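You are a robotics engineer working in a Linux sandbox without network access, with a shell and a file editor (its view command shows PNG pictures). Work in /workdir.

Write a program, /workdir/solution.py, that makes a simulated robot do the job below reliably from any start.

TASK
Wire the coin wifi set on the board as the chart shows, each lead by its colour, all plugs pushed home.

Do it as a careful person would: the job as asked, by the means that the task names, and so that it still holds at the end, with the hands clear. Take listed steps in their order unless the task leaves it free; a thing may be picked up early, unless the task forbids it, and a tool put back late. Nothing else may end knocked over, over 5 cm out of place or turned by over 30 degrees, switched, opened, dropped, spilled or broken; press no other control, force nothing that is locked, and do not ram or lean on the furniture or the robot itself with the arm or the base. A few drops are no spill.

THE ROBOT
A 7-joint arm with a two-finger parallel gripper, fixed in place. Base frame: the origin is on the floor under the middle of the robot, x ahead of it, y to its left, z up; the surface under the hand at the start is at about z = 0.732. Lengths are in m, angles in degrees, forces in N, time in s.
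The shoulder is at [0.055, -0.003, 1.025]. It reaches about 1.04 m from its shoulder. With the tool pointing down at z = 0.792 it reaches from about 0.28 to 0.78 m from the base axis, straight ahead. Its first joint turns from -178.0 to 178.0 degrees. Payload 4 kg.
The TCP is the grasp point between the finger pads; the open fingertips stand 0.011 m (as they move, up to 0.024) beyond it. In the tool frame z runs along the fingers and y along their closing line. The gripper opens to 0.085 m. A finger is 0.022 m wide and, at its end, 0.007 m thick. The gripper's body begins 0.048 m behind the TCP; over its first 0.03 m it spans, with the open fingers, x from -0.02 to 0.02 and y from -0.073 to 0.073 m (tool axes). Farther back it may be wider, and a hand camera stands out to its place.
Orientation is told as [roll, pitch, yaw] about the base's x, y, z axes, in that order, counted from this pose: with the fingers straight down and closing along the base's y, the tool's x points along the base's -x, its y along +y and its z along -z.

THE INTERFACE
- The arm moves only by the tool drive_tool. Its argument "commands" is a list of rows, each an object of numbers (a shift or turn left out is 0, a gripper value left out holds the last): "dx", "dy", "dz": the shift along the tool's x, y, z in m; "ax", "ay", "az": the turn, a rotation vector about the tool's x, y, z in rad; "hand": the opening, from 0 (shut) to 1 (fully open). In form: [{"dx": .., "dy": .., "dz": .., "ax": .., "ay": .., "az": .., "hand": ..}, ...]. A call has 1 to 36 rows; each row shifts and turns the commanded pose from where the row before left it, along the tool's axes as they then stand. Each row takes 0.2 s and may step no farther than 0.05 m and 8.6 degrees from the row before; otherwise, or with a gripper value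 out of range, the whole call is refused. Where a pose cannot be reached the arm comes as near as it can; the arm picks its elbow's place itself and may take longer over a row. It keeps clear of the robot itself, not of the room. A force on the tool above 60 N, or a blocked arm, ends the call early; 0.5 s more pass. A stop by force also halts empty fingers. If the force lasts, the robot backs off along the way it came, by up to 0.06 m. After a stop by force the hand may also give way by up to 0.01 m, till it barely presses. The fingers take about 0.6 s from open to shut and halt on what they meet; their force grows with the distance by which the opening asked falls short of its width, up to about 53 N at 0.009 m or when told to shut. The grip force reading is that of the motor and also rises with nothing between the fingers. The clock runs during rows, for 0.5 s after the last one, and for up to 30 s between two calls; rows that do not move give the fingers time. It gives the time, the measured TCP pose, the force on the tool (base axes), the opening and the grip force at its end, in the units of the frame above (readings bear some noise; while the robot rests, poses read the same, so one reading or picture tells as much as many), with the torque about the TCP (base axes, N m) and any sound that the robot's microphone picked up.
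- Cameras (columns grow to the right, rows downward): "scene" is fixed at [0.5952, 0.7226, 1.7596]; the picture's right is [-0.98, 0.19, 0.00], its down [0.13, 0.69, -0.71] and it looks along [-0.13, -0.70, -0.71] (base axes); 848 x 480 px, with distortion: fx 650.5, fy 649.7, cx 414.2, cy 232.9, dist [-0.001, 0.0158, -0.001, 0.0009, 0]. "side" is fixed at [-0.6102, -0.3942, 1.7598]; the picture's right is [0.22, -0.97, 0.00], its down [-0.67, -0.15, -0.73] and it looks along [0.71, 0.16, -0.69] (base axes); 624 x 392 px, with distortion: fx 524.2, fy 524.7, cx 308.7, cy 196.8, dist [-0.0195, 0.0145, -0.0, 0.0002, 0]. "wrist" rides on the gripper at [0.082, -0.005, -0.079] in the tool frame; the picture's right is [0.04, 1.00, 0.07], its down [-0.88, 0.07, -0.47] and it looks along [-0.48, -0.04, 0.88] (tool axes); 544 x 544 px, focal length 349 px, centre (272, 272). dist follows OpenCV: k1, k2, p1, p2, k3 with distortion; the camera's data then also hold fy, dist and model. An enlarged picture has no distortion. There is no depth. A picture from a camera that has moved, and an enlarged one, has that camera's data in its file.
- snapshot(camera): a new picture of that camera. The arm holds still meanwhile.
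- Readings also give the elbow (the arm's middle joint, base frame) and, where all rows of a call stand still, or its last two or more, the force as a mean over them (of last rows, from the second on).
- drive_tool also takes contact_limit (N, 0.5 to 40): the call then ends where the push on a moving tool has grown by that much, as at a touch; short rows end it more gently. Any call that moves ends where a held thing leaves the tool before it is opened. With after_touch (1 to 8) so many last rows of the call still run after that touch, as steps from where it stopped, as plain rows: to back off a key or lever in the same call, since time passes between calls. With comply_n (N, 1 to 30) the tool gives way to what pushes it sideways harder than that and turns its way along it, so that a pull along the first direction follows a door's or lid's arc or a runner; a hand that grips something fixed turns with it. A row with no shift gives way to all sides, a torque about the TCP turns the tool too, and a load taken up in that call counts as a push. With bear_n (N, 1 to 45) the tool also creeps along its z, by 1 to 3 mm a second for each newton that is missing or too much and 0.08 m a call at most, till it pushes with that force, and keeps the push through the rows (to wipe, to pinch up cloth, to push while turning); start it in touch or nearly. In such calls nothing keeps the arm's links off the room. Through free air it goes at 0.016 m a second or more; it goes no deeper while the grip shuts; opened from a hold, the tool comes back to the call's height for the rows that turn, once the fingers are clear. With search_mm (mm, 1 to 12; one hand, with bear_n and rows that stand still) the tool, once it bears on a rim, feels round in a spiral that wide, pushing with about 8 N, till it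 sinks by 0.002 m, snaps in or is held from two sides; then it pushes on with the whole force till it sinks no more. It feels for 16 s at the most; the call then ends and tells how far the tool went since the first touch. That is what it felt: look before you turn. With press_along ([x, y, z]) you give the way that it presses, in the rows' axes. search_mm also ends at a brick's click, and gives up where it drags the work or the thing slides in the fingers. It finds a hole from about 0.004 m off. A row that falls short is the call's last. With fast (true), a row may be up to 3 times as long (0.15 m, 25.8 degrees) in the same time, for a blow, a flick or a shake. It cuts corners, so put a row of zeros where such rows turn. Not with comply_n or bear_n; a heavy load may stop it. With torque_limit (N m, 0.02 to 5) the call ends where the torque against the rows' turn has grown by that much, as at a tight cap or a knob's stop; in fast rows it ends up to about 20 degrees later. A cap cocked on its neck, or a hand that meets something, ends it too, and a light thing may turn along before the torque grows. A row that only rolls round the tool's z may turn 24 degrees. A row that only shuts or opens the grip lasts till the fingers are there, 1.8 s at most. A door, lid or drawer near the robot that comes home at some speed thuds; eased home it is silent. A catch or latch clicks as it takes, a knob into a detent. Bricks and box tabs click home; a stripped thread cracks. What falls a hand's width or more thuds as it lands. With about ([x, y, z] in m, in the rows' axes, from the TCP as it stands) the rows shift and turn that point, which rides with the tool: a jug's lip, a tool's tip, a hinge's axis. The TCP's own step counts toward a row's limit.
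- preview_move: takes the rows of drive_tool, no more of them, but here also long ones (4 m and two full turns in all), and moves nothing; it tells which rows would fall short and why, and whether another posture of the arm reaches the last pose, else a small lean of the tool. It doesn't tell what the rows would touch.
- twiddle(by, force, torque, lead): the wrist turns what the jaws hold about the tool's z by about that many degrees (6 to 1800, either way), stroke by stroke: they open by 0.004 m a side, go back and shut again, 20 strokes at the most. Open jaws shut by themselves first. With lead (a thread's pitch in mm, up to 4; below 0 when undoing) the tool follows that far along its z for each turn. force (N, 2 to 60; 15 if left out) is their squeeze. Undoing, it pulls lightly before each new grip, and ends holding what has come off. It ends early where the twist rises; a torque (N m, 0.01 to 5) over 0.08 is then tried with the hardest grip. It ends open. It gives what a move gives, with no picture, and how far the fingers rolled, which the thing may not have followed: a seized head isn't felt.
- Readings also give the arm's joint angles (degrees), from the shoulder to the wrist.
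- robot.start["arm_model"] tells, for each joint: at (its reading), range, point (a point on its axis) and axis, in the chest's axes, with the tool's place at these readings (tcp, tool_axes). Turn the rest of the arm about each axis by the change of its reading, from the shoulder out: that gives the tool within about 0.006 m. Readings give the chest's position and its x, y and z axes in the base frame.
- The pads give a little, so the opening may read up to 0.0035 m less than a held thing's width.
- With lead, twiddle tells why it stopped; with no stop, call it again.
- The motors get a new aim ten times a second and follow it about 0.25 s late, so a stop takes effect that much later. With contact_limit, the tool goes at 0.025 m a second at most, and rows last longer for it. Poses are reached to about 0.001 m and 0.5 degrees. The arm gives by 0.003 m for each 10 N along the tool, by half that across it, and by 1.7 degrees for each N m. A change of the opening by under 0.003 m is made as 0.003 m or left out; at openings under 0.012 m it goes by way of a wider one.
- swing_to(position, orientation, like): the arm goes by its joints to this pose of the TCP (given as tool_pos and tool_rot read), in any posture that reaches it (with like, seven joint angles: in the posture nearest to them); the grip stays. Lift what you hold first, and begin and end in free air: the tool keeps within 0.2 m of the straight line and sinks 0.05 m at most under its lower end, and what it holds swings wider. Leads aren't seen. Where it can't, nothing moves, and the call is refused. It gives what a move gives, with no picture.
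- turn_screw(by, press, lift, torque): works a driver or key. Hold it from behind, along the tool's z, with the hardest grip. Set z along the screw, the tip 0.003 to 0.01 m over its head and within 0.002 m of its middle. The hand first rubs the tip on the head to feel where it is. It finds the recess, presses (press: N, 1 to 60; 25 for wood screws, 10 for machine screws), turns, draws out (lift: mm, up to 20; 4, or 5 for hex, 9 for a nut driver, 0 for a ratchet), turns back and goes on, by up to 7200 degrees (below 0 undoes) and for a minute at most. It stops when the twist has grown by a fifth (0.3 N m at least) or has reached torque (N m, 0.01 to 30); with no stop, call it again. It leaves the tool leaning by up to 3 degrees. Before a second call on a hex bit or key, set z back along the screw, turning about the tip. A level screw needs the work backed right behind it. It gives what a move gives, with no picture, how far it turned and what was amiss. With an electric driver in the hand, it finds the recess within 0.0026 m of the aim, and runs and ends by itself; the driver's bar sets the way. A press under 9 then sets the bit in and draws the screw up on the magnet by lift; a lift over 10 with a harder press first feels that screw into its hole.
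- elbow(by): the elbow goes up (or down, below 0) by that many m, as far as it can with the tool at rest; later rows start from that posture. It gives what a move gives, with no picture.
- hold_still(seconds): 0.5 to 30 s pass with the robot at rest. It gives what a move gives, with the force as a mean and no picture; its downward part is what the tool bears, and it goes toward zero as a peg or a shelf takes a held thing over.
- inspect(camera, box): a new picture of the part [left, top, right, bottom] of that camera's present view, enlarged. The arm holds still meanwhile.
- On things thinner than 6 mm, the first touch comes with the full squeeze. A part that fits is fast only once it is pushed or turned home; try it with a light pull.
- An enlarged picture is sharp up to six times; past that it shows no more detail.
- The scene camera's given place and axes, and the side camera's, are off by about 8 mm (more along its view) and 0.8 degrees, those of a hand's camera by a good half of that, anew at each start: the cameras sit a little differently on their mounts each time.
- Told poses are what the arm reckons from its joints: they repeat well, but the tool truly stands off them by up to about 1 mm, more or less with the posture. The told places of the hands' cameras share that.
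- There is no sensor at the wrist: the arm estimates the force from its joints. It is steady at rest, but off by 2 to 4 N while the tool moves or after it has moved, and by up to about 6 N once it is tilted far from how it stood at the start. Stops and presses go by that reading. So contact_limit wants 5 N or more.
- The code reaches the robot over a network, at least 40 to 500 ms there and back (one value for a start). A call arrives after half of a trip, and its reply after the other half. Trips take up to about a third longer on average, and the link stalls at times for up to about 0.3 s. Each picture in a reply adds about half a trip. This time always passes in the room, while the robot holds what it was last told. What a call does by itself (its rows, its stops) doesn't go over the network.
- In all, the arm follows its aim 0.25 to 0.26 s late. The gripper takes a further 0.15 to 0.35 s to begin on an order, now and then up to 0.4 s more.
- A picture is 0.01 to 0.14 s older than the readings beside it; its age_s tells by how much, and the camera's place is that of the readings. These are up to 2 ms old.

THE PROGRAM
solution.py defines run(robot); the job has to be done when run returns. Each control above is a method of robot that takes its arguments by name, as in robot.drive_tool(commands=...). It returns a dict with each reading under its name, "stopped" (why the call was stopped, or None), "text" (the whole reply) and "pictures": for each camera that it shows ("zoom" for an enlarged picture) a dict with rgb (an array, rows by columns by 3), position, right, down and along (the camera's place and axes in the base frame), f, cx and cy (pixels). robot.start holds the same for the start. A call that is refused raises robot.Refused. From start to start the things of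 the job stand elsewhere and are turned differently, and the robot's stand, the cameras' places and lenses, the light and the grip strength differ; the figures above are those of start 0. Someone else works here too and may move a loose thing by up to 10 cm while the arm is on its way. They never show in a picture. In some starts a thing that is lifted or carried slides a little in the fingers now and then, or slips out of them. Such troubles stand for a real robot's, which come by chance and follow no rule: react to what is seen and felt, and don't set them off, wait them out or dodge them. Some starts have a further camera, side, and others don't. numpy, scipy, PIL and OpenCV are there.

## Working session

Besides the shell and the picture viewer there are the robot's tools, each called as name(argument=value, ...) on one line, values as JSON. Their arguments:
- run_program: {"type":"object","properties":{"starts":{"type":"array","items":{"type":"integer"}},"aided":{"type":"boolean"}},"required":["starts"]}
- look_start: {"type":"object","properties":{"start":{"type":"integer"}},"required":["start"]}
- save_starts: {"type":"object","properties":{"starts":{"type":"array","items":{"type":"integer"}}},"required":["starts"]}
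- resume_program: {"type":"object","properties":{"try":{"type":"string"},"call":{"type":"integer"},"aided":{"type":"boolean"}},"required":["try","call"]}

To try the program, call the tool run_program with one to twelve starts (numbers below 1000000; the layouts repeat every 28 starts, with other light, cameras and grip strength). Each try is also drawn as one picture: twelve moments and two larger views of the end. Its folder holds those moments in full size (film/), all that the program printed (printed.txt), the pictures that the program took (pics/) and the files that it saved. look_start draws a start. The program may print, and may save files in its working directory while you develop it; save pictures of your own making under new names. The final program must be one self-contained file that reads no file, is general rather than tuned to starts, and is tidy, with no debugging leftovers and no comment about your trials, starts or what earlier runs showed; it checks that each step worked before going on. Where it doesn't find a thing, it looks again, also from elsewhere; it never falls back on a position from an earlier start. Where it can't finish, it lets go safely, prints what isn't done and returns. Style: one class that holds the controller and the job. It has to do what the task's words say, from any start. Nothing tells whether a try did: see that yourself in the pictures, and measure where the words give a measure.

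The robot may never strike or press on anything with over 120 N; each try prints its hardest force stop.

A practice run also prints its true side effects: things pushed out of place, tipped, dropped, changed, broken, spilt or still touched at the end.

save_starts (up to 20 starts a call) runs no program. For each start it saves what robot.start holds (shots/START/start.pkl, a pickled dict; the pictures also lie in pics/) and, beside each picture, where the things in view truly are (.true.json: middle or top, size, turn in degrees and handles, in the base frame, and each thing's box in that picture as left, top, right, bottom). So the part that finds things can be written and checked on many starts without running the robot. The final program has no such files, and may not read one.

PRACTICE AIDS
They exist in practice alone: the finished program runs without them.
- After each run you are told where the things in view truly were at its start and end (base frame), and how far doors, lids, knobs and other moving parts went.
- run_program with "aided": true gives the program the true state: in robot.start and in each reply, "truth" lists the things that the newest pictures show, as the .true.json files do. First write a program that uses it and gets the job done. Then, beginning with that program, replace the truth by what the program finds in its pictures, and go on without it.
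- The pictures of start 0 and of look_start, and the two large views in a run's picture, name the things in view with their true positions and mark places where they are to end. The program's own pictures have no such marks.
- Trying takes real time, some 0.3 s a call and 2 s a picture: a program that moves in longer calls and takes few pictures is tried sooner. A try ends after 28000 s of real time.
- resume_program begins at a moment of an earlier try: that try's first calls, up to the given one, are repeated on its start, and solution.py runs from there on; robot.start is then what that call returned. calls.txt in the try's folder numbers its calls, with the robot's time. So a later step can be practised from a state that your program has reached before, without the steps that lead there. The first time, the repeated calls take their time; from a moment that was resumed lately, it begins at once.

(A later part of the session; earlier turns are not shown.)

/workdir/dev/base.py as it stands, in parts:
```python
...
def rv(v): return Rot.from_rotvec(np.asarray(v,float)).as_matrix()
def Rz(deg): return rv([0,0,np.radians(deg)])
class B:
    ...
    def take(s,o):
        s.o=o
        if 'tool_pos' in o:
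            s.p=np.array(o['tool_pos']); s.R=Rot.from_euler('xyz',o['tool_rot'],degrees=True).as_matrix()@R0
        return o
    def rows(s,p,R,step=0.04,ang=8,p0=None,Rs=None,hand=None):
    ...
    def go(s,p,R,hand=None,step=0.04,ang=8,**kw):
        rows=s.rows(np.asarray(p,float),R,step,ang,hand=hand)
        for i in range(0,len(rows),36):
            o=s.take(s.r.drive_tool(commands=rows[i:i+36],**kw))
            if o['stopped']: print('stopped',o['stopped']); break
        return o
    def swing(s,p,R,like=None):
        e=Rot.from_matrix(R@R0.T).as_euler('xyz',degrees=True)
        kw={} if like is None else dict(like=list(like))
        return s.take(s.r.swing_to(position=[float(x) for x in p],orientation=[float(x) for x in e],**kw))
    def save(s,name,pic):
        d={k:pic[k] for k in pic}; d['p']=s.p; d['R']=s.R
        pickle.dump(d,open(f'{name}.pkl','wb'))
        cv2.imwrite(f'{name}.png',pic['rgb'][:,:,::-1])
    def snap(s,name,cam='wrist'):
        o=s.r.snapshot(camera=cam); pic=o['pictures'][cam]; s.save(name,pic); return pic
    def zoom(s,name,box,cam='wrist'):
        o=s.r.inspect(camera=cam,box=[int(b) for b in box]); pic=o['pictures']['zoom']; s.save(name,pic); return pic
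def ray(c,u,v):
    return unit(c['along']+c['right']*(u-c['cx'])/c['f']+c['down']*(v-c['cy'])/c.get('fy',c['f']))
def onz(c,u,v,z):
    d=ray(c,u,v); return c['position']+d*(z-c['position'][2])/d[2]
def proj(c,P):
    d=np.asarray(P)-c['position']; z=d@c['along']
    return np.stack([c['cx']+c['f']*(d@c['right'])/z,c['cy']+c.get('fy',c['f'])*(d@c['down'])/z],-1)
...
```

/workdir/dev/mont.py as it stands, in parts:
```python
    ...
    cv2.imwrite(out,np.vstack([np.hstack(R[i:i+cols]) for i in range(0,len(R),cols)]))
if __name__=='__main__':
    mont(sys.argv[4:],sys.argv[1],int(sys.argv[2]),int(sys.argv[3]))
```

View /workdir/pics/a.png

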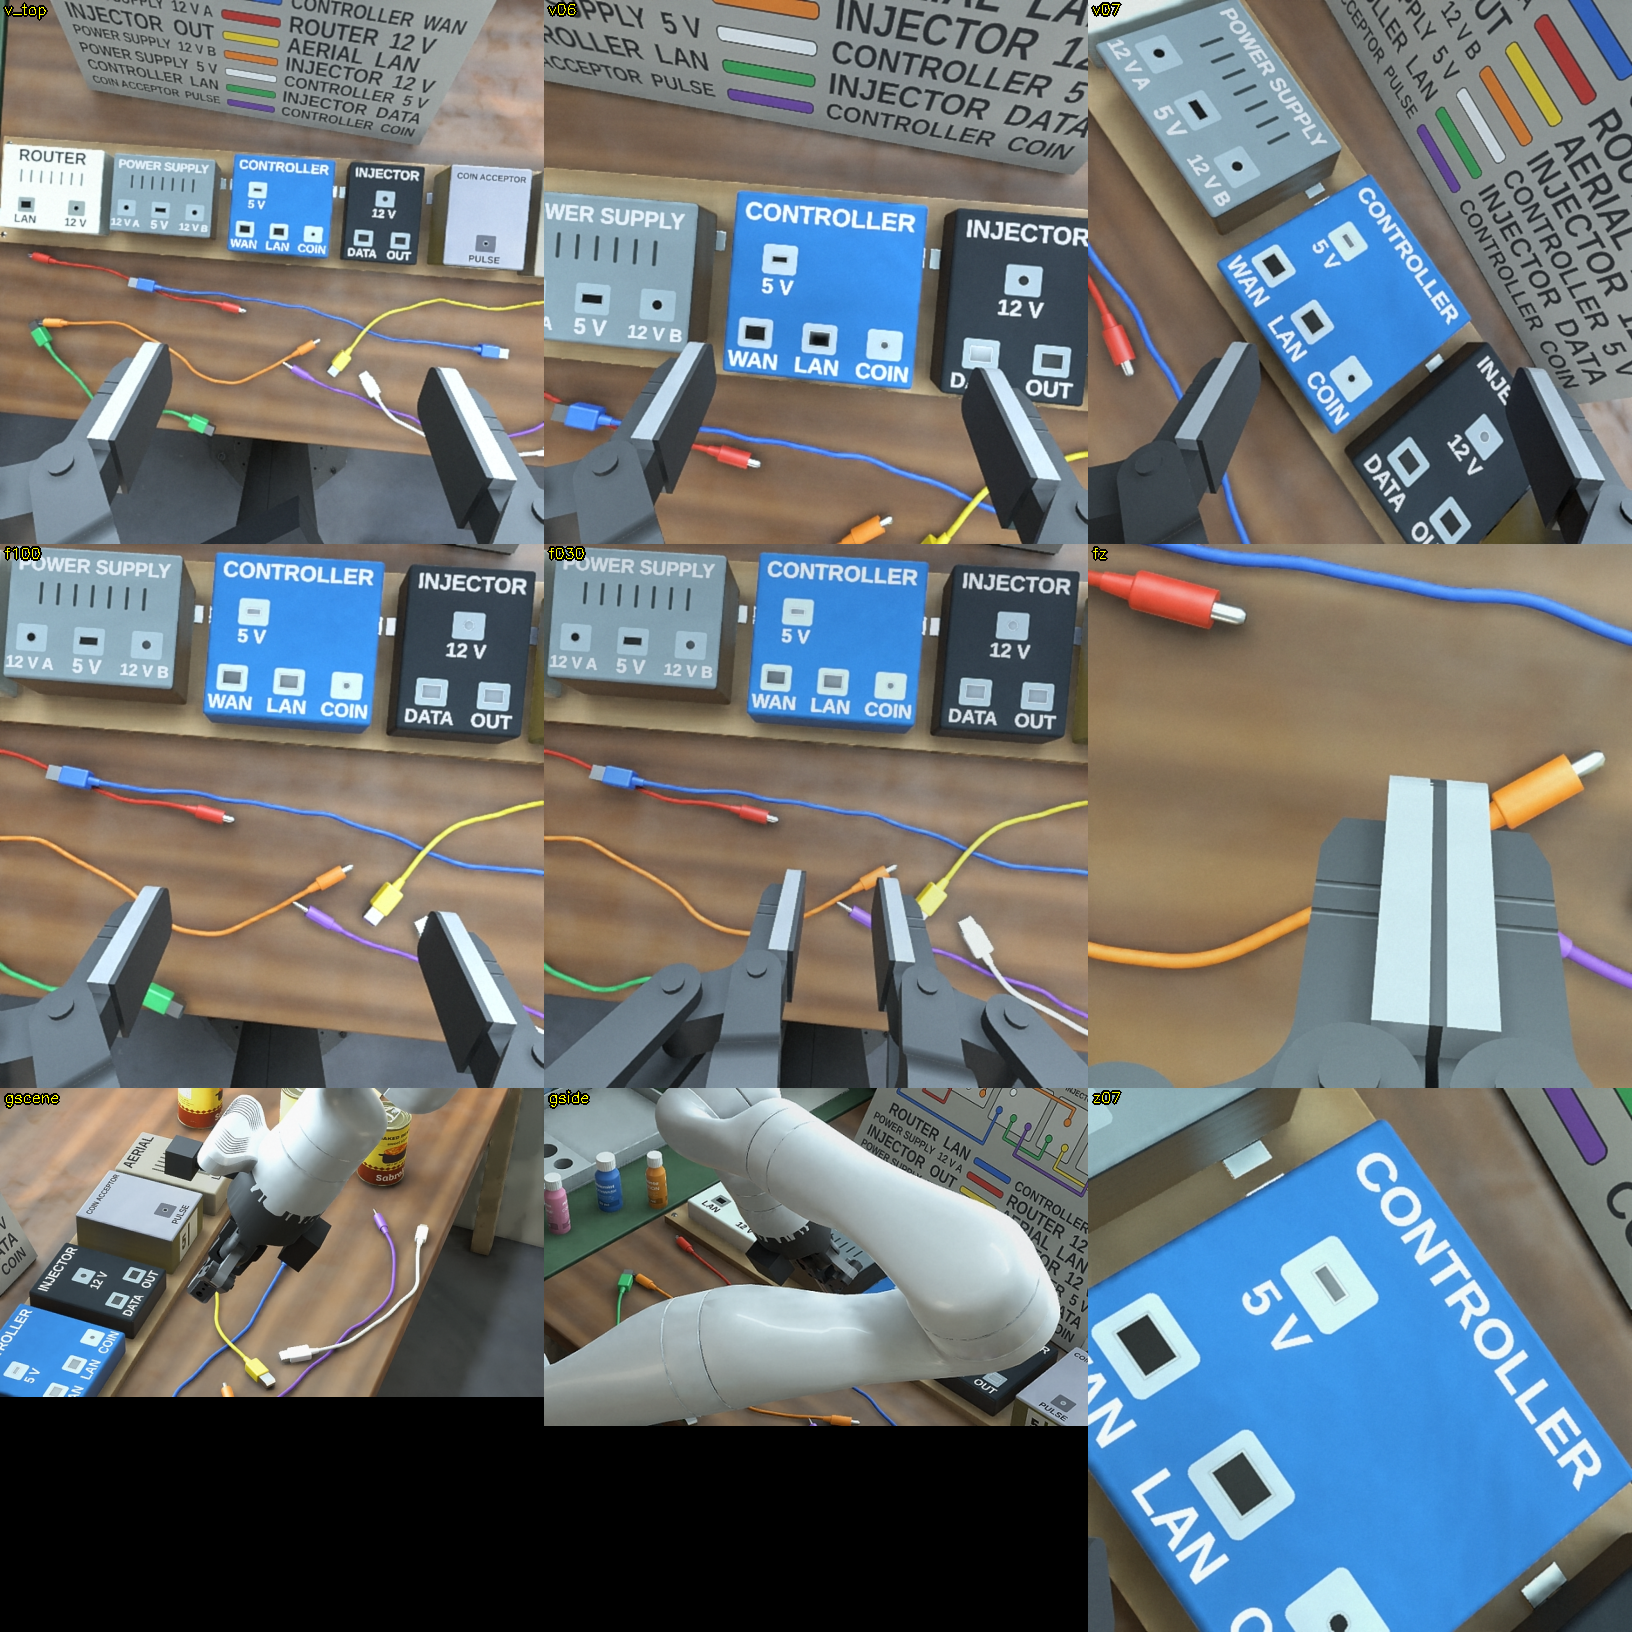

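```bash
cd /workdir; cat > dev/ba0.py <<'EOF'
import sys; sys.path.insert(0,'dev')
from base import *
import glob, itertools
from scipy.optimize import least_squares
D='runs/004_start0/'
V=[pickle.load(open(f,'rb')) for f in sorted(glob.glob(D+'v*.pkl')+glob.glob(D+'z*.pkl'))]
sift=cv2.SIFT_create(1500,enable_precise_upscale=True)
F=[sift.detectAndCompute(cv2.cvtColor(v['rgb'],cv2.COLOR_RGB2GRAY),None) for v in V]
def dirs(v,pts,off): return np.c_[(pts[:,0]+off-v['cx'])/v['f'],(pts[:,1]+off-v['cy'])/v['f'],np.ones(len(pts))]
Rs=np.array([np.stack([v['right'],v['down'],v['along']],1) for v in V]); Ps=np.array([v['position'] for v in V])
I=[];J=[];A=[];Bp=[]
bf=cv2.BFMatcher()
for i,j in itertools.combinations(range(len(V)),2):
    if np.linalg.norm(Ps[i]-Ps[j])<0.03 or np.linalg.norm(Ps[i]-Ps[j])>0.3: continue
    m=[a for a,b in bf.knnMatch(F[i][1],F[j][1],k=2) if a.distance<0.7*b.distance]
    for a in m: I.append(i);J.append(j);A.append(F[i][0][a.queryIdx].pt);Bp.append(F[j][0][a.trainIdx].pt)
I=np.array(I);J=np.array(J);A=np.array(A);Bp=np.array(Bp)
f=np.array([v['f'] for v in V]); c=np.array([[v['cx'],v['cy']] for v in V])
def tri(x,k):
    dR=rv(x[:3]); R=Rs@dR; P=Ps+Rs@x[3:6]
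    a=np.c_[(A[k]+x[7]-c[I[k]])/(f[I[k],None]*(1+x[6])),np.ones(k.sum())]; b=np.c_[(Bp[k]+x[7]-c[J[k]])/(f[J[k],None]*(1+x[6])),np.ones(k.sum())]
    a=np.einsum('nij,nj->ni',R[I[k]],a); b=np.einsum('nij,nj->ni',R[J[k]],b); n=np.cross(a,b); nn=np.linalg.norm(n,axis=1)
    d=P[J[k]]-P[I[k]]; t=np.sum(np.cross(d,b)*n,1)/nn**2
    return np.sum(d*n,1)/nn, P[I[k]]+a*t[:,None]
k=np.ones(len(I),bool); x=np.zeros(8); x[7]=0.5
e,X=tri(x,k); k=(abs(e)<0.015)&(X[:,2]>0.7)&(X[:,2]<0.9); print(k.sum(),len(k))
for nfree in (6,7,8):
    r=least_squares(lambda y:tri(np.r_[y,x[nfree:]],k)[0]*1000,x[:nfree],loss='cauchy',f_scale=0.3,x_scale=0.001)
    e,X=tri(np.r_[r.x,x[nfree:]],k); print(np.degrees(r.x[:3]).round(2),(r.x[3:6]*1000).round(2),r.x[6:],np.median(abs(e))*1000,(abs(e)<0.001).mean())
    if nfree==6: np.save('dev/he0.npy',r.x); X6=X[abs(e)<0.0005]
h,b=np.histogram(X6[:,2],np.arange(0.72,0.81,0.001)); print([(round(x,3),int(n)) for x,n in zip(b.tolist(),h) if n>20])
# offset between zoom and full
for i in (3,7):
    v=V[i]; z=V[19+i]; j=19+i
    m=[a for a,b in bf.knnMatch(F[i][1],F[j][1],k=2) if a.distance<0.6*b.distance]
    a=np.array([F[i][0][q.queryIdx].pt for q in m]); b=np.array([F[j][0][q.trainIdx].pt for q in m])
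    print(np.median((b+0.5-[z['cx'],z['cy']])/z['f']*v['f']-(a+0.5-272),0), z['f'],z['cx'])
z=pickle.load(open(D+'fz.pkl','rb')); print({k:v for k,v in z.items() if k!='rgb'})
z=pickle.load(open(D+'gscene.pkl','rb')); print({k:v for k,v in z.items() if k!='rgb'},z['rgb'].shape)
EOF
time python3 dev/ba0.py
```

```text
19203 53563
[-0.11  0.15 -0.12] [ 0.12 -4.68  0.54] [] 0.21444444069909963 0.9254283184919023
[-0.11  0.15 -0.12] [ 0.12 -4.66  0.43] [0.00052917] 0.21442494945404889 0.9251679425089829
[-0.08  0.13 -0.12] [ 0.12 -4.63  0.37] [6.27855237e-04 6.63377296e-01] 0.21227177315305534 0.9249075665260637
[(0.746, 29), (0.747, 61), (0.748, 40), (0.749, 40), (0.75, 62), (0.751, 50), (0.752, 41), (0.753, 37), (0.754, 53), (0.755, 50), (0.756, 21), (0.762, 25), (0.763, 38), (0.764, 71), (0.765, 51), (0.766, 38), (0.767, 43), (0.768, 69), (0.769, 168), (0.77, 2199), (0.771, 5352), (0.772, 938), (0.773, 553), (0.774, 329), (0.775, 31), (0.776, 140), (0.777, 729), (0.778, 264), (0.78, 30), (0.781, 124), (0.782, 491), (0.783, 955), (0.784, 391), (0.785, 37), (0.786, 59), (0.787, 28), (0.788, 27), (0.789, 50), (0.79, 53), (0.791, 31), (0.792, 410), (0.793, 759), (0.794, 163), (0.797, 52), (0.798, 47), (0.799, 27), (0.806, 28), (0.807, 25)]
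[ 1.09405403 -0.58712334] 862.9 272.0
[-0.24646327  0.28010762] 862.9 272.0
{'position': array([ 0.4271, -0.238 ,  1.025 ]), 'right': array([-0.467 , -0.8833, -0.0408]), 'down': array([-0.8842,  0.467 ,  0.0094]), 'along': array([ 0.0108,  0.0404, -0.9991]), 'f': 1054.7, 'cx': 272.0, 'cy': 60.4, 'age_s': 0.099, 'p': array([ 0.3934, -0.2235,  0.9169]), 'R': array([[ 0.74865724, -0.53208961,  0.39546553],
       [-0.4696318 , -0.84668664, -0.25013537],
       [ 0.46792981,  0.00154246, -0.88376428]])}
{'position': array([0.5952, 0.7226, 1.7596]), 'right': array([-0.9822,  0.1881,  0.    ]), 'down': array([ 0.1326,  0.6927, -0.7089]), 'along': array([-0.1333, -0.6963, -0.7053]), 'f': 2236.7, 'cx': 342.2, 'cy': 450.4, 'age_s': 0.102, 'p': array([ 0.3934, -0.2235,  0.9169]), 'R': array([[ 0.74865724, -0.53208961,  0.39546553],
       [-0.4696318 , -0.84668664, -0.25013537],
       [ 0.46792981,  0.00154246, -0.88376428]])} (482, 848, 3)
real	0m7.802s
user	0m12.942s
sys	0m0.510s
```

```bash
cd /workdir; cat > dev/ortho0.py <<'EOF'
import sys; sys.path.insert(0,'dev')
from base import *
D='runs/004_start0/'
he=np.load('dev/he0.npy')
def load(n,D=D):
    v=pickle.load(open(D+n+'.pkl','rb')); R=np.stack([v['right'],v['down'],v['along']],1)
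    v['position']=v['position']+R@he[3:]; R=R@rv(he[:3]); v['right'],v['down'],v['along']=R.T; v['cx']-=0.5; v['cy']-=0.5
    return v
def ortho(v,o,u,n,xs,ys,z):
    X,Y=np.meshgrid(xs,ys); P=o+X[...,None]*u+Y[...,None]*n; P[...,2]=z
    uv=proj(v,P).astype(np.float32); return cv2.remap(v['rgb'],uv[...,0],uv[...,1],cv2.INTER_CUBIC)
if __name__=='__main__':
    for i in range(0,18,3):
        a,b=load(f'v{i:02d}'),load(f'z{i:02d}'); print((a['position']-b['position'])*1000,a['along']-b['along'])
    v=load('v_top'); a=onz(v,26,204,0.7775); b=onz(v,399,241,0.771); print(a,b)
    v=load('v06'); o=onz(v,819-544,339,0.7715); print(o)
    ang=np.radians(-122.0); u=np.array([np.cos(ang),np.sin(ang),0]); n=np.cross([0,0,1],u)
    cs=[-0.275,-0.135,0,0.115,0.215,0.32]
    ims=[]
    for i,c in enumerate(cs):
        vs=[load(f'v{3*i+k:02d}') for k in range(3)]
        best=[]
        for z in np.arange(0.765,0.80,0.00025):
            g=[cv2.cvtColor(ortho(v,o,u,n,c+np.arange(-0.03,0.03,0.0005),np.arange(-0.02,0.08,0.0005),z),cv2.COLOR_RGB2GRAY).astype(np.float32) for v in vs]
            g=[x-cv2.GaussianBlur(x,(0,0),6) for x in g]
            best.append((sum(np.corrcoef(g[a].ravel(),g[b].ravel())[0,1] for a,b in [(0,1),(0,2),(1,2)]),z))
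        s,z=max(best); print(i,s,z)
        xs=c+np.arange(-0.075,0.075,0.00025); ys=np.arange(0.11,-0.05,-0.00025)
        im=ortho(vs[0],o,u,n,xs,ys,z)[:,:,::-1].copy()
        for x in np.arange(-400,400,10):
            px=int(round((x/1000-xs[0])/0.00025)); cv2.line(im,(px,0),(px,8),(0,0,255),1); 
            if x%20==0: cv2.putText(im,str(x),(px-12,20),0,0.4,(0,255,255),1)
            for y in np.arange(-50,110,10):
                py=int(round((ys[0]-y/1000)/0.00025)); cv2.circle(im,(px,py),1,(0,0,255),-1); cv2.putText(im,str(y),(0,py+4),0,0.4,(0,255,255),1)
        ims.append(im[:640,:600])
    cv2.imwrite('pics/a.png',np.vstack([np.hstack(ims[:3]),np.hstack(ims[3:])]))
EOF
python3 dev/ortho0.py
```

```text
[ 0.19977114  0.3997834  -0.10044842] [-4.00254448e-04 -3.99997920e-04 -9.82648720e-05]
[ 0.00067938 -0.59799061 -0.19956893] [ 3.00829112e-04  2.98703624e-04 -9.65023937e-07]
[-0.10009603 -0.19972926 -0.10190827] [-1.99742432e-04  4.99997400e-04  1.21757088e-08]
[ 0.00051693 -0.09839207 -0.0009848 ] [ 8.30672082e-07  3.99155072e-04 -6.35232152e-07]
[ 0.00054655 -0.09915309 -0.10096745] [1.00317096e-04 6.99800920e-04 9.85946638e-05]
[-0.29906214 -0.29795888 -0.09923599] [ 8.00569984e-04  1.19915091e-03 -3.98227190e-06]
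[ 0.68892934 -0.02872759  0.7775    ] [ 0.43505463 -0.40753894  0.771     ]
[ 0.51303769 -0.28613906  0.7715    ]
0 2.055483139171427 0.774499999999999
1 2.501981688140086 0.7839999999999979
2 2.8574448777077945 0.7717499999999993
3 2.921111265711877 0.7707499999999994
4 2.7570184447719868 0.7934999999999969
5 2.6269729111513507 0.7782499999999986
```

View /workdir/pics/a.png

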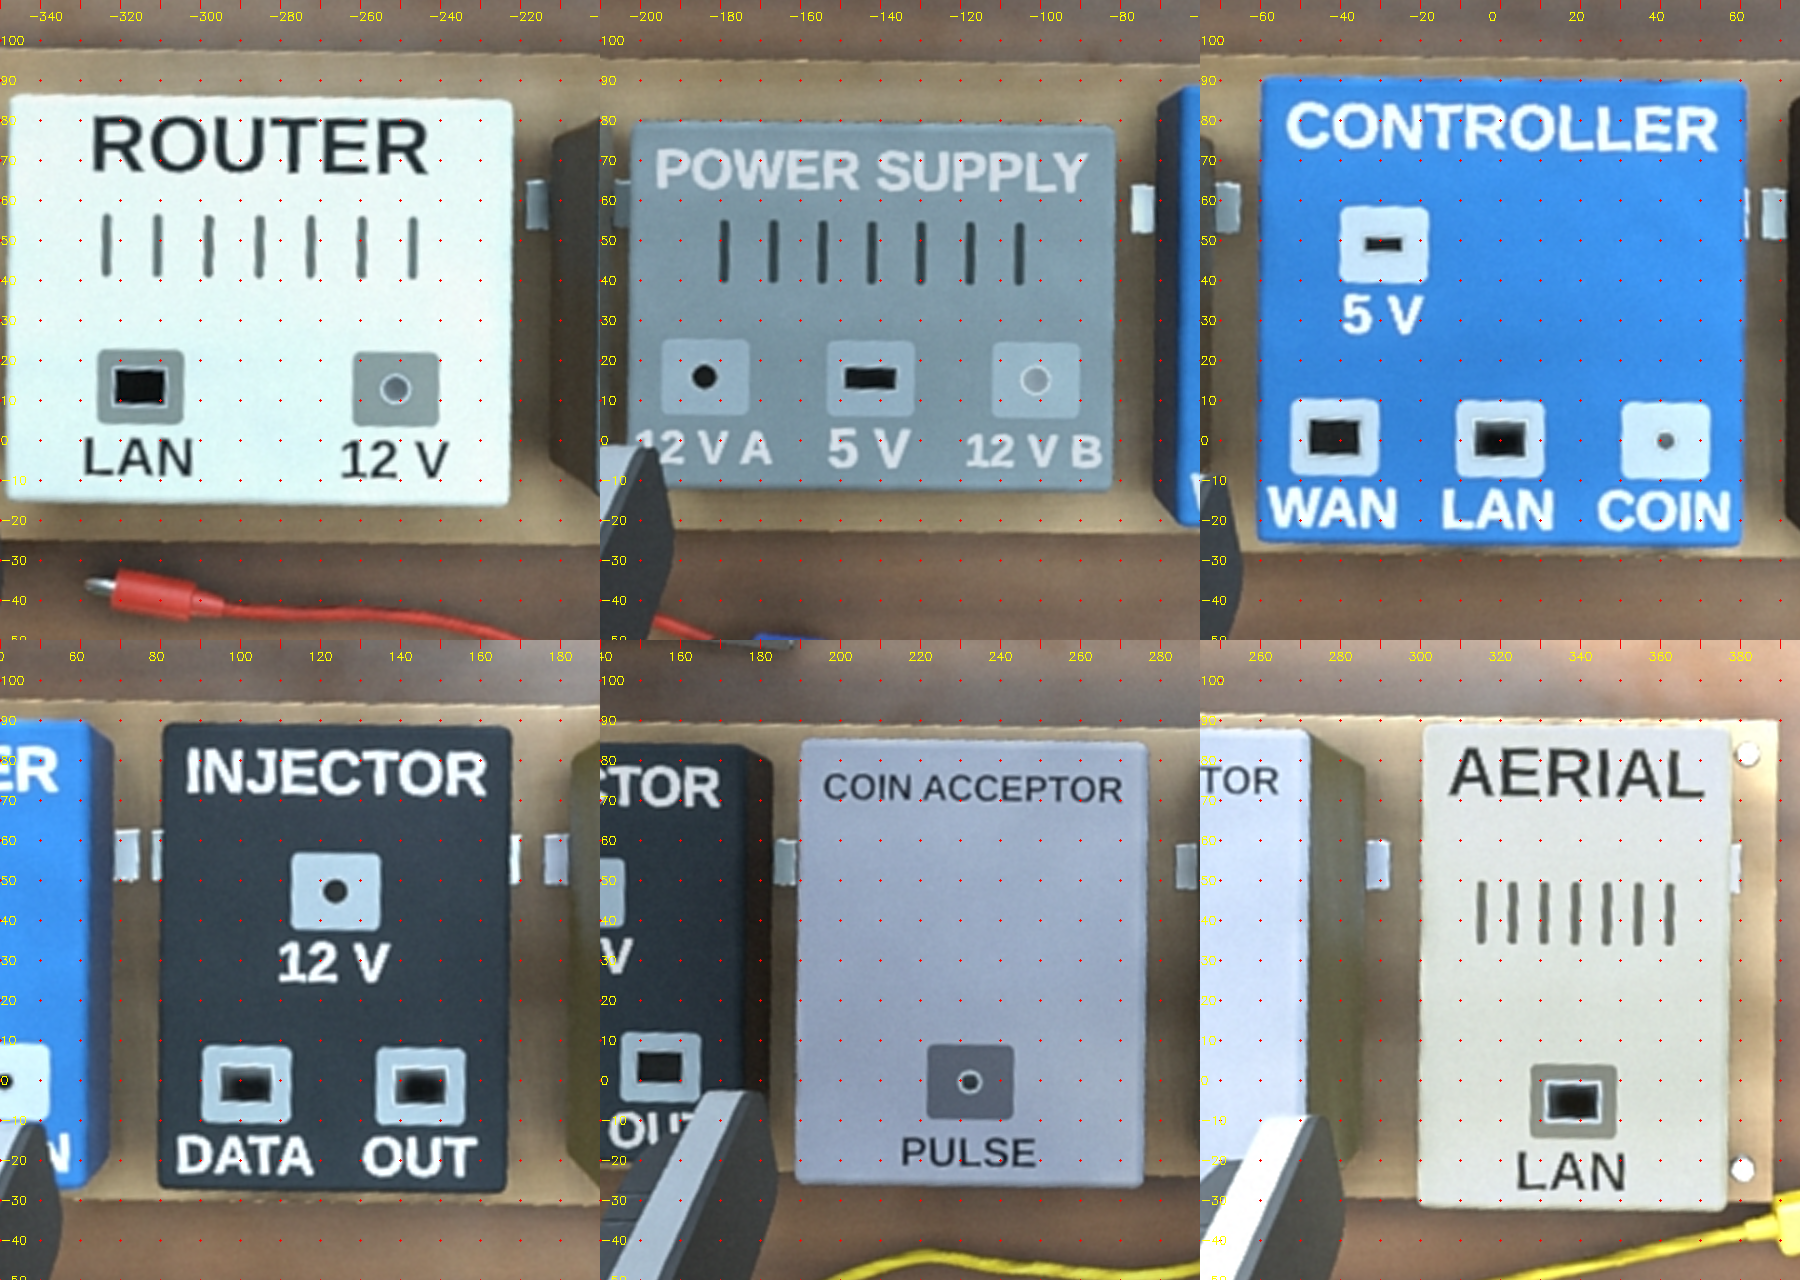

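```bash
cd /workdir; cat > dev/ortho1.py <<'EOF'
import sys; sys.path.insert(0,'dev')
from ortho0 import *
D3='runs/003_start0/'
L=[('p1_blue',[0.254,-0.453],234,0.741),('p5_yellow',[0.254,-0.607],249,0.741),('p3_red',[0.458,-0.184],228,0.7375),('p7_orange',[0.366,-0.248],-88,0.7375),('p8_white',[0.282,-0.297],2,0.738),('p9_white',[0.102,-0.462],245,0.7375)]
ims=[]
def draw(v,c,a,z):
    u=np.array([np.cos(np.radians(a)),np.sin(np.radians(a)),0]); n=np.cross([0,0,1],u)
    r=0.0000625; xs=np.arange(-0.028,0.028,r); ys=np.arange(0.012,-0.012,-r)
    im=ortho(v,np.r_[c,0],u,n,xs,ys,z)[:,:,::-1].copy()
    for x in range(-28,28):
        px=int(round((x/1000-xs[0])/r)); 
        if x%2==0: cv2.putText(im,str(x),(px-8,12),0,0.35,(0,255,255),1)
        for y in range(-12,12):
            py=int(round((ys[0]-y/1000)/r)); 
            if x%2==0 and y%2==0: cv2.circle(im,(px,py),1,(0,0,0),-1); cv2.putText(im,str(y),(0,py+4),0,0.35,(0,255,255),1)
    ims.append(im[:384,:896])
for nm,c,a,z in L: draw(load(nm,D3),c,a,z)
v=load('f100'); a=onz(v,296,902-544,0.7365); b=onz(v,342,927-544,0.7365); print(a,b)
ang=np.degrees(np.arctan2(*(a-b)[1::-1])); print(ang)
draw(v,((a+b)/2)[:2],ang,0.7365); draw(load('p7_orange',D3),((a+b)/2)[:2],ang,0.7365)
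cv2.imwrite('pics/a.png',np.vstack([np.hstack(ims[i:i+2]) for i in range(0,8,2)]))
v=load('fz')
for uv in [(1390-1088,775-544),(1488-1088,784-544),(1372-1088,1020-544),(1501-1088,1031-544),(1339-1088,818-544),(1531-1088,832-544),(1320-1088,848-544),(1550-1088,865-544)]:
    o=v['R'].T@(v['position']-v['p']); d=v['R'].T@ray(v,*uv); print((o+d*(0.011-o[0])/d[0]).round(4))
print(o)
EOF
python3 dev/ortho1.py
```

```text
[ 0.36081911 -0.21366599  0.7365    ] [ 0.32532844 -0.23766898  0.7365    ]
34.07120529602734
[ 0.011  -0.0054  0.0215]
[0.011  0.0059 0.0214]
[ 0.011  -0.0054 -0.0128]
[ 0.011   0.0058 -0.0127]
[ 0.011  -0.0106  0.0133]
[0.011  0.0102 0.0137]
[ 0.011  -0.0122  0.0083]
[0.011  0.0118 0.0087]
[ 0.08647189 -0.00573928 -0.07587554]
```

View /workdir/pics/a.png

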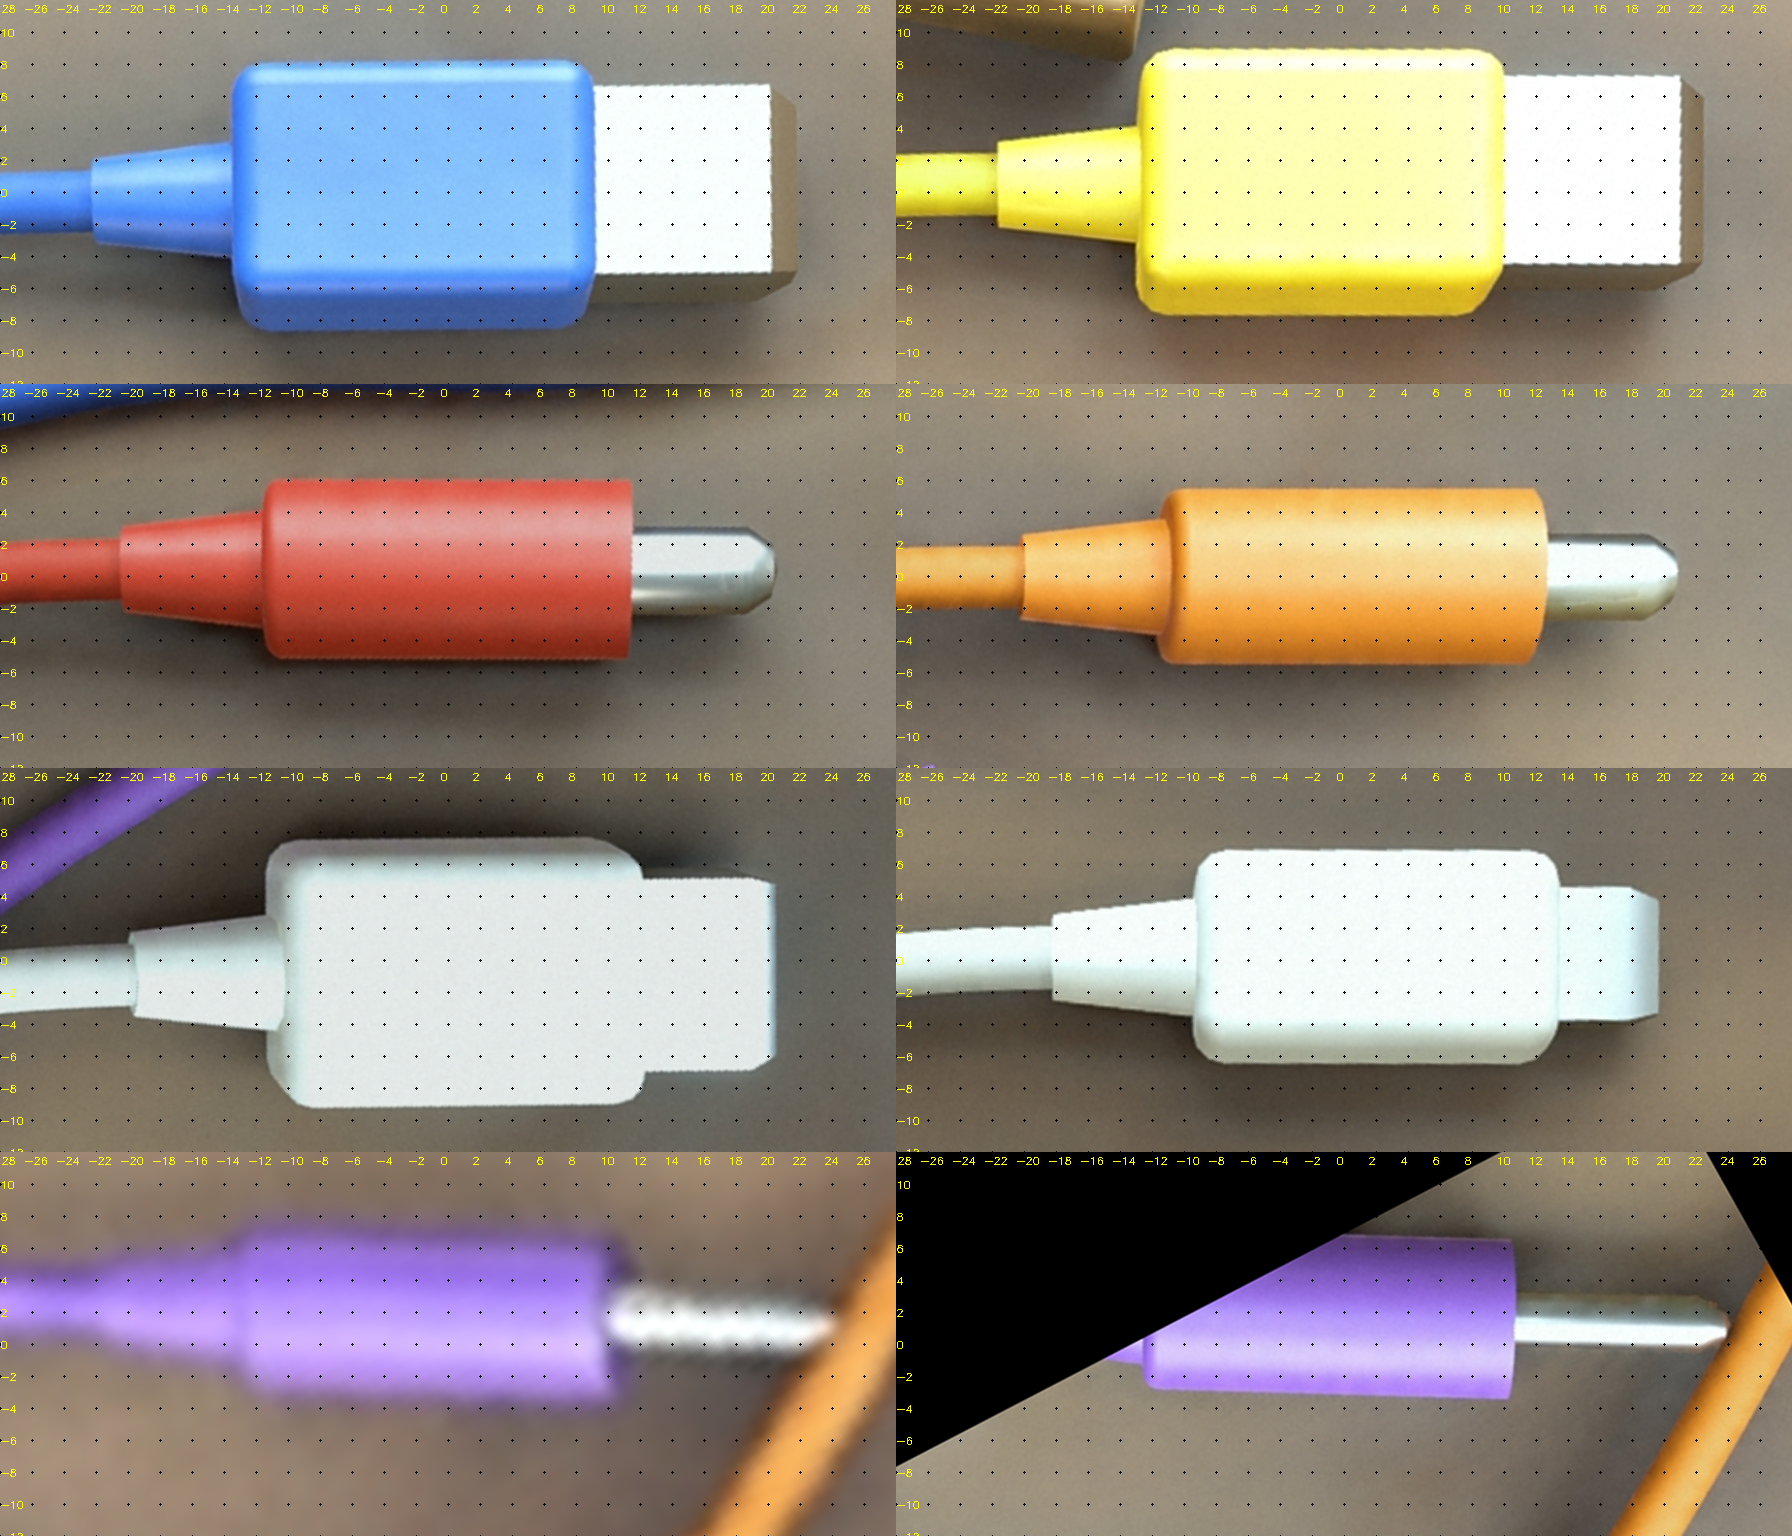

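```bash
cd /workdir; cat > dev/e3.py <<'EOF'
O=np.array([0.51303769,-0.28613906,0]); ang=np.radians(-122.0); U0=np.array([np.cos(ang),np.sin(ang),0]); N0=np.cross([0,0,1],U0)
U=Rz(-0.6)@U0; N=np.cross([0,0,1],U); Z=np.array([0,0,1.])
def S(x,y,z): return O+U0*x/1000+N0*y/1000+Z*z
SOCK=dict(rlan=S(-315,13.5,.7745),r12=S(-251,13,.7745),sa=S(-183.7,16,.784),s5=S(-142.4,15.5,.784),sb=S(-101,15,.784),wan=S(-41.3,.7,.7717),lan=S(0,.3,.7717),coin=S(41.4,0,.7717),c5=S(-29,49,.7717),data=S(101.5,-1,.7707),out=S(145,-1.4,.7707),i12=S(123.8,47.2,.7707),pulse=S(232.4,-.3,.7935),alan=S(338.3,-5.2,.778))
def frame(a,up,th):
    th=np.radians(th); z=a*np.cos(th)-up*np.sin(th); x=-a*np.sin(th)-up*np.cos(th)
    return np.stack([x,np.cross(z,x),z],1)
class E(B):
    def still(s,n=2,**kw): return s.take(s.r.drive_tool(commands=[kw]+[{}]*n))
    def fine(s,p,R):
        for i in range(4):
            if np.linalg.norm(s.p-p)<0.0004: break
            s.take(s.r.drive_tool(commands=s.rows(p,R)+[{}]))
    def shots(s,name,P,w=60):
        for c in ['scene']:
            x,y=proj(s.r.start['pictures'][c],P); s.zoom(name+'_'+c,[x-w*1.3,y-w,x+w*1.3,y+w*0.6],c)
    def pr(s,t,ref=None):
        o=s.o; print(t,o['time'],o['joint angles'],o['gripper_width'],o['wrist_force'],o['stopped'],{k:o[k] for k in o if 'reach' in k or 'sound' in k})
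    def pick(s,name,c,yaw,L,half,th,tz=0.732):
        a=Rz(yaw+90)@[1,0,0]; R=frame(a,Z,th); c=np.array([c[0],c[1],tz+half])
        rear=c-a*(L/2-0.009); corner=rear+a*0.002; corner[2]=tz+0.001
        p=corner-R@[0.011,0,0.0225]
        s.go(s.p+[0,0,max(0,0.9-s.p[2])],s.R)
        s.swing(p+Z*0.12,R,[np.degrees(np.arctan2(p[1],p[0])),30,0,100,0,50,0]); s.pr('swing')
        s.go(p+Z*0.02,R,hand=0.32); s.still(); s.fine(p+Z*0.02,R); s.snap(name+'_0pre')
        s.go(p-Z*0.004,R,contact_limit=6); s.pr('touch'); print('dz',(s.p-p)*1000)
        s.go(s.p+Z*0.0015,R); s.pr('up'); print('dz',(s.p-p)*1000)
        s.still(hand=0); s.pr('shut'); s.shots(name+'_1grasp',c)
        tip=s.R.T@(c+a*L/2-s.p); tip[1]=0
        s.go(s.p+Z*0.08,R); s.pr('lift'); s.zoom(name+'_2hand',[272-80,272-20,272+80,272+140])
        return tip
    def insert(s,name,tip,sock,th,off=(0,0)):
        R=frame(-Z,-N,th); p=sock-R@tip+U*off[0]+N*off[1]
        s.go(p+Z*0.04,R,step=0.025,ang=6); s.pr('carry')
        s.go(p+Z*0.004,R); s.still(); s.fine(p+Z*0.004,R); s.pr('hover'); s.snap(name+'_3hover'); s.zoom(name+'_4hoverz',[272-80,272-20,272+80,272+140]); s.shots(name+'_5hover',sock)
        f0=np.array(s.o['wrist_force']); M=np.stack([U,N,Z])
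        for i in range(30):
            d=R.T@(-Z*0.001); o=s.take(s.r.drive_tool(commands=[dict(dx=d[0],dy=d[1],dz=d[2])])); f=M@(o['wrist_force']-f0)
            print(i,(M@(s.p+s.R@tip-sock)*1000).round(1),f.round(1),o['stopped'],[l for l in o['text'].split('\n') if 'sound' in l or 'click' in l])
            if f[2]>28: break
        s.zoom(name+'_6in',[272-80,272-20,272+80,272+140])
        s.go(s.p+Z*0.004,s.R); s.pr('relax')
        s.still(hand=0.32); s.go(s.p-0.06*s.R[:,2],s.R); s.pr('back'); s.snap(name+'_7after'); s.shots(name+'_8after',sock,100)
def run(robot):
    s=E(robot)
    tip=s.pick('a',[0.254,-0.453],144,0.044,0.006,55); s.insert('a',tip,SOCK['wan'],55)
    s.go(s.p+Z*0.15,s.R)
    T=robot.snapshot(camera='scene')['truth']; print([t for t in T if t['name'] in('blue plug','red plug')])
    t=[t for t in T if t['name']=='red plug'][1]
    tip=s.pick('b',t['centre'],t['yaw'],0.041,0.0055,55); s.insert('b',tip,SOCK['sa'],55)
    s.go(s.p+Z*0.15,s.R)
    T=robot.snapshot(camera='scene')['truth']; print([t for t in T if t['name'] in('blue plug','red plug')])
EOF
cat dev/base.py dev/e3.py > solution.py
```

```text
(no output)
```

run_program(starts=[0], aided=true)

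```text
start 0: the program ran to its end; ended at 149 s after 120 calls; force stops 0; side effects: none; picture: runs/005_start0/film.png
truly, at the start (base frame, m): blue lead middle [0.397, -0.276, 0.735]; blue plug middle [0.537, -0.098, 0.742], turned -39.0 degrees; blue plug middle [0.254, -0.453, 0.738], turned 144.0 degrees; red lead middle [0.546, -0.087, 0.735]; red plug middle [0.635, 0.01, 0.738], turned -42.0 degrees; red plug middle [0.458, -0.184, 0.738], turned 138.0 degrees; yellow lead middle [0.318, -0.443, 0.736]; yellow plug middle [0.33, -0.278, 0.739], turned 24.0 degrees; yellow plug middle [0.254, -0.607, 0.738], turned 159.0 degrees; orange lead middle [0.436, -0.097, 0.735]; orange plug middle [0.552, 0.038, 0.738], turned -29.0 degrees; orange plug middle [0.366, -0.248, 0.738], turned -178.0 degrees; white lead middle [0.172, -0.357, 0.735]; white plug middle [0.282, -0.297, 0.737], turned -88.0 degrees; white plug middle [0.102, -0.462, 0.736], turned 155.0 degrees; green lead middle [0.427, 0.016, 0.735]
truly, at the end (base frame, m): blue lead middle [0.477, -0.215, 0.762]; blue plug middle [0.507, -0.086, 0.738], turned -52.0 degrees; blue plug middle [0.535, -0.251, 0.782], turned 58.0 degrees; red lead middle [0.663, -0.067, 0.822]; red plug middle [0.659, 0.021, 0.748], turned 53.0 degrees; red plug middle [0.623, -0.138, 0.795], turned 60.0 degrees; yellow lead middle [0.35, -0.44, 0.735]; yellow plug middle [0.415, -0.276, 0.738], turned -11.0 degrees; yellow plug middle [0.261, -0.594, 0.738], turned 145.0 degrees; orange lead middle [0.437, -0.098, 0.735]; orange plug middle [0.553, 0.039, 0.738], turned -32.0 degrees; orange plug middle [0.374, -0.252, 0.738], turned -174.0 degrees; white lead middle [0.172, -0.357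, 0.735]; white plug middle [0.282, -0.297, 0.737], turned -88.0 degrees; white plug middle [0.102, -0.462, 0.736], turned 155.0 degrees; green lead middle [0.427, 0.016, 0.735]
0.20480809  0.6597382 ]
up 95.7 [-11.5, 56.1, -10.5, 87.4, 36.6, 68.5, 24.3] 0.0275 [-2.3, -0.3, 1.5] None {}
dz [-0.23541084 -0.30480809  1.9597382 ]
shut 97.5 [-11.5, 56.1, -10.5, 87.4, 36.6, 68.5, 24.4] 0.0108 [-2.8, -0.1, 2.1] None {}
lift 99.9 [-12.0, 47.8, -11.6, 86.9, 34.2, 75.9, 28.7] 0.0108 [-1.4, 0.1, 0.8] None {}
carry 104.9 [38.2, 52.8, 53.1, 130.1, 2.9, -32.6, -50.9] 0.0108 [-3.0, 0.5, -1.2] None {}
hover 110.5 [36.9, 59.0, 50.8, 129.9, 0.5, -37.1, -53.9] 0.0108 [-1.7, 0.0, -1.7] None {}
0 [ 0.3 -0.1  3.1] [0.6 0.5 0.7] None []
1 [0.2 0.1 2.1] [0.4 0.7 0.8] None []
2 [-0.   0.1  1.1] [0.2 0.7 1.3] None []
3 [ 0.1 -0.1 -0.1] [0.2 0.8 1.3] None []
4 [ 0.   0.  -0.8] [-0.2  0.9  1.8] None []
5 [ 0.4 -0.8 -1.5] [-0.2  0.8  2.7] None []
6 [ 0.4 -0.8 -1.6] [-0.1  0.9  3.6] None []
7 [ 0.1 -0.2 -2.2] [-0.6 -0.   4.9] None []
8 [-0.2  0.4 -3.2] [0.2 1.2 5. ] None []
9 [-0.5  0.6 -3.6] [-0.4  1.2  6.7] None []
10 [-0.5  0.6 -3.7] [-0.3  0.8  7.3] None []
11 [-0.4  0.5 -4.1] [0.  0.4 8.7] None []
12 [-0.4  0.4 -4.6] [ 0.2  0.  10. ] None []
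13 [-0.4  0.4 -4.7] [ 0.2 -0.3 10.9] None []
14 [-0.4  0.8 -5.3] [ 0.2 -0.7 12.4] None []
15 [-0.3  0.7 -5.9] [ 0.4 -1.4 14.4] None []
16 [-0.3  0.7 -6.4] [ 0.4 -1.3 14.2] None []
17 [-0.5  0.7 -7.3] [-0.1 -1.2 14.3] None []
18 [-0.6  0.8 -8.2] [ 0.1 -1.1 14.1] None []
19 [-0.5  0.6 -9.7] [-0.3 -1.  13.8] None []
20 [-0.5  0.7 -9.9] [ 0.1 -2.7 15.1] None []
21 [-0.4  0.8 -9.9] [-0.1 -1.6 16.5] None []
22 [ -0.5   0.8 -10. ] [ 0.3 -3.8 18.8] None []
23 [ -0.5   0.8 -10. ] [ 0.3 -4.4 20.8] None []
24 [-0.5  0.9 -9.9] [ 0.4 -4.9 22.7] None []
25 [ -0.5   1.  -10. ] [ 0.4 -5.5 24.7] None []
26 [ -0.5   1.  -10. ] [ 0.4 -6.2 26.7] None []
27 [ -0.5   1.1 -10. ] [ 0.3 -6.7 28.6] None []
relax 142.1 [36.6, 62.6, 49.5, 130.0, -2.5, -40.6, -54.6] 0.0108 [-5.5, 2.4, 19.6] None {}
back 145.5 [42.7, 56.7, 51.1, 137.3, -3.6, -39.1, -52.2] 0.0273 [-1.0, -0.4, -0.6] None {}
[{'name': 'blue plug', 'centre': [0.507, -0.086, 0.738], 'size': [0.015, 0.012, 0.044], 'yaw': -52.0, 'tilt': 90, 'foot_top_z': [0.732, 0.744]}, {'name': 'blue plug', 'centre': [0.535, -0.251, 0.782], 'size': [0.015, 0.012, 0.044], 'yaw': 58.0, 'tilt': 0, 'foot_top_z': [0.76, 0.804]}, {'name': 'red plug', 'centre': [0.659, 0.021, 0.748], 'size': [0.011, 0.011, 0.041], 'yaw': 53.0, 'tilt': 42, 'foot_top_z': [0.728, 0.769]}, {'name': 'red plug', 'centre': [0.623, -0.138, 0.795], 'size': [0.011, 0.011, 0.041], 'yaw': 60.0, 'tilt': 0, 'foot_top_z': [0.774, 0.815]}]
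```

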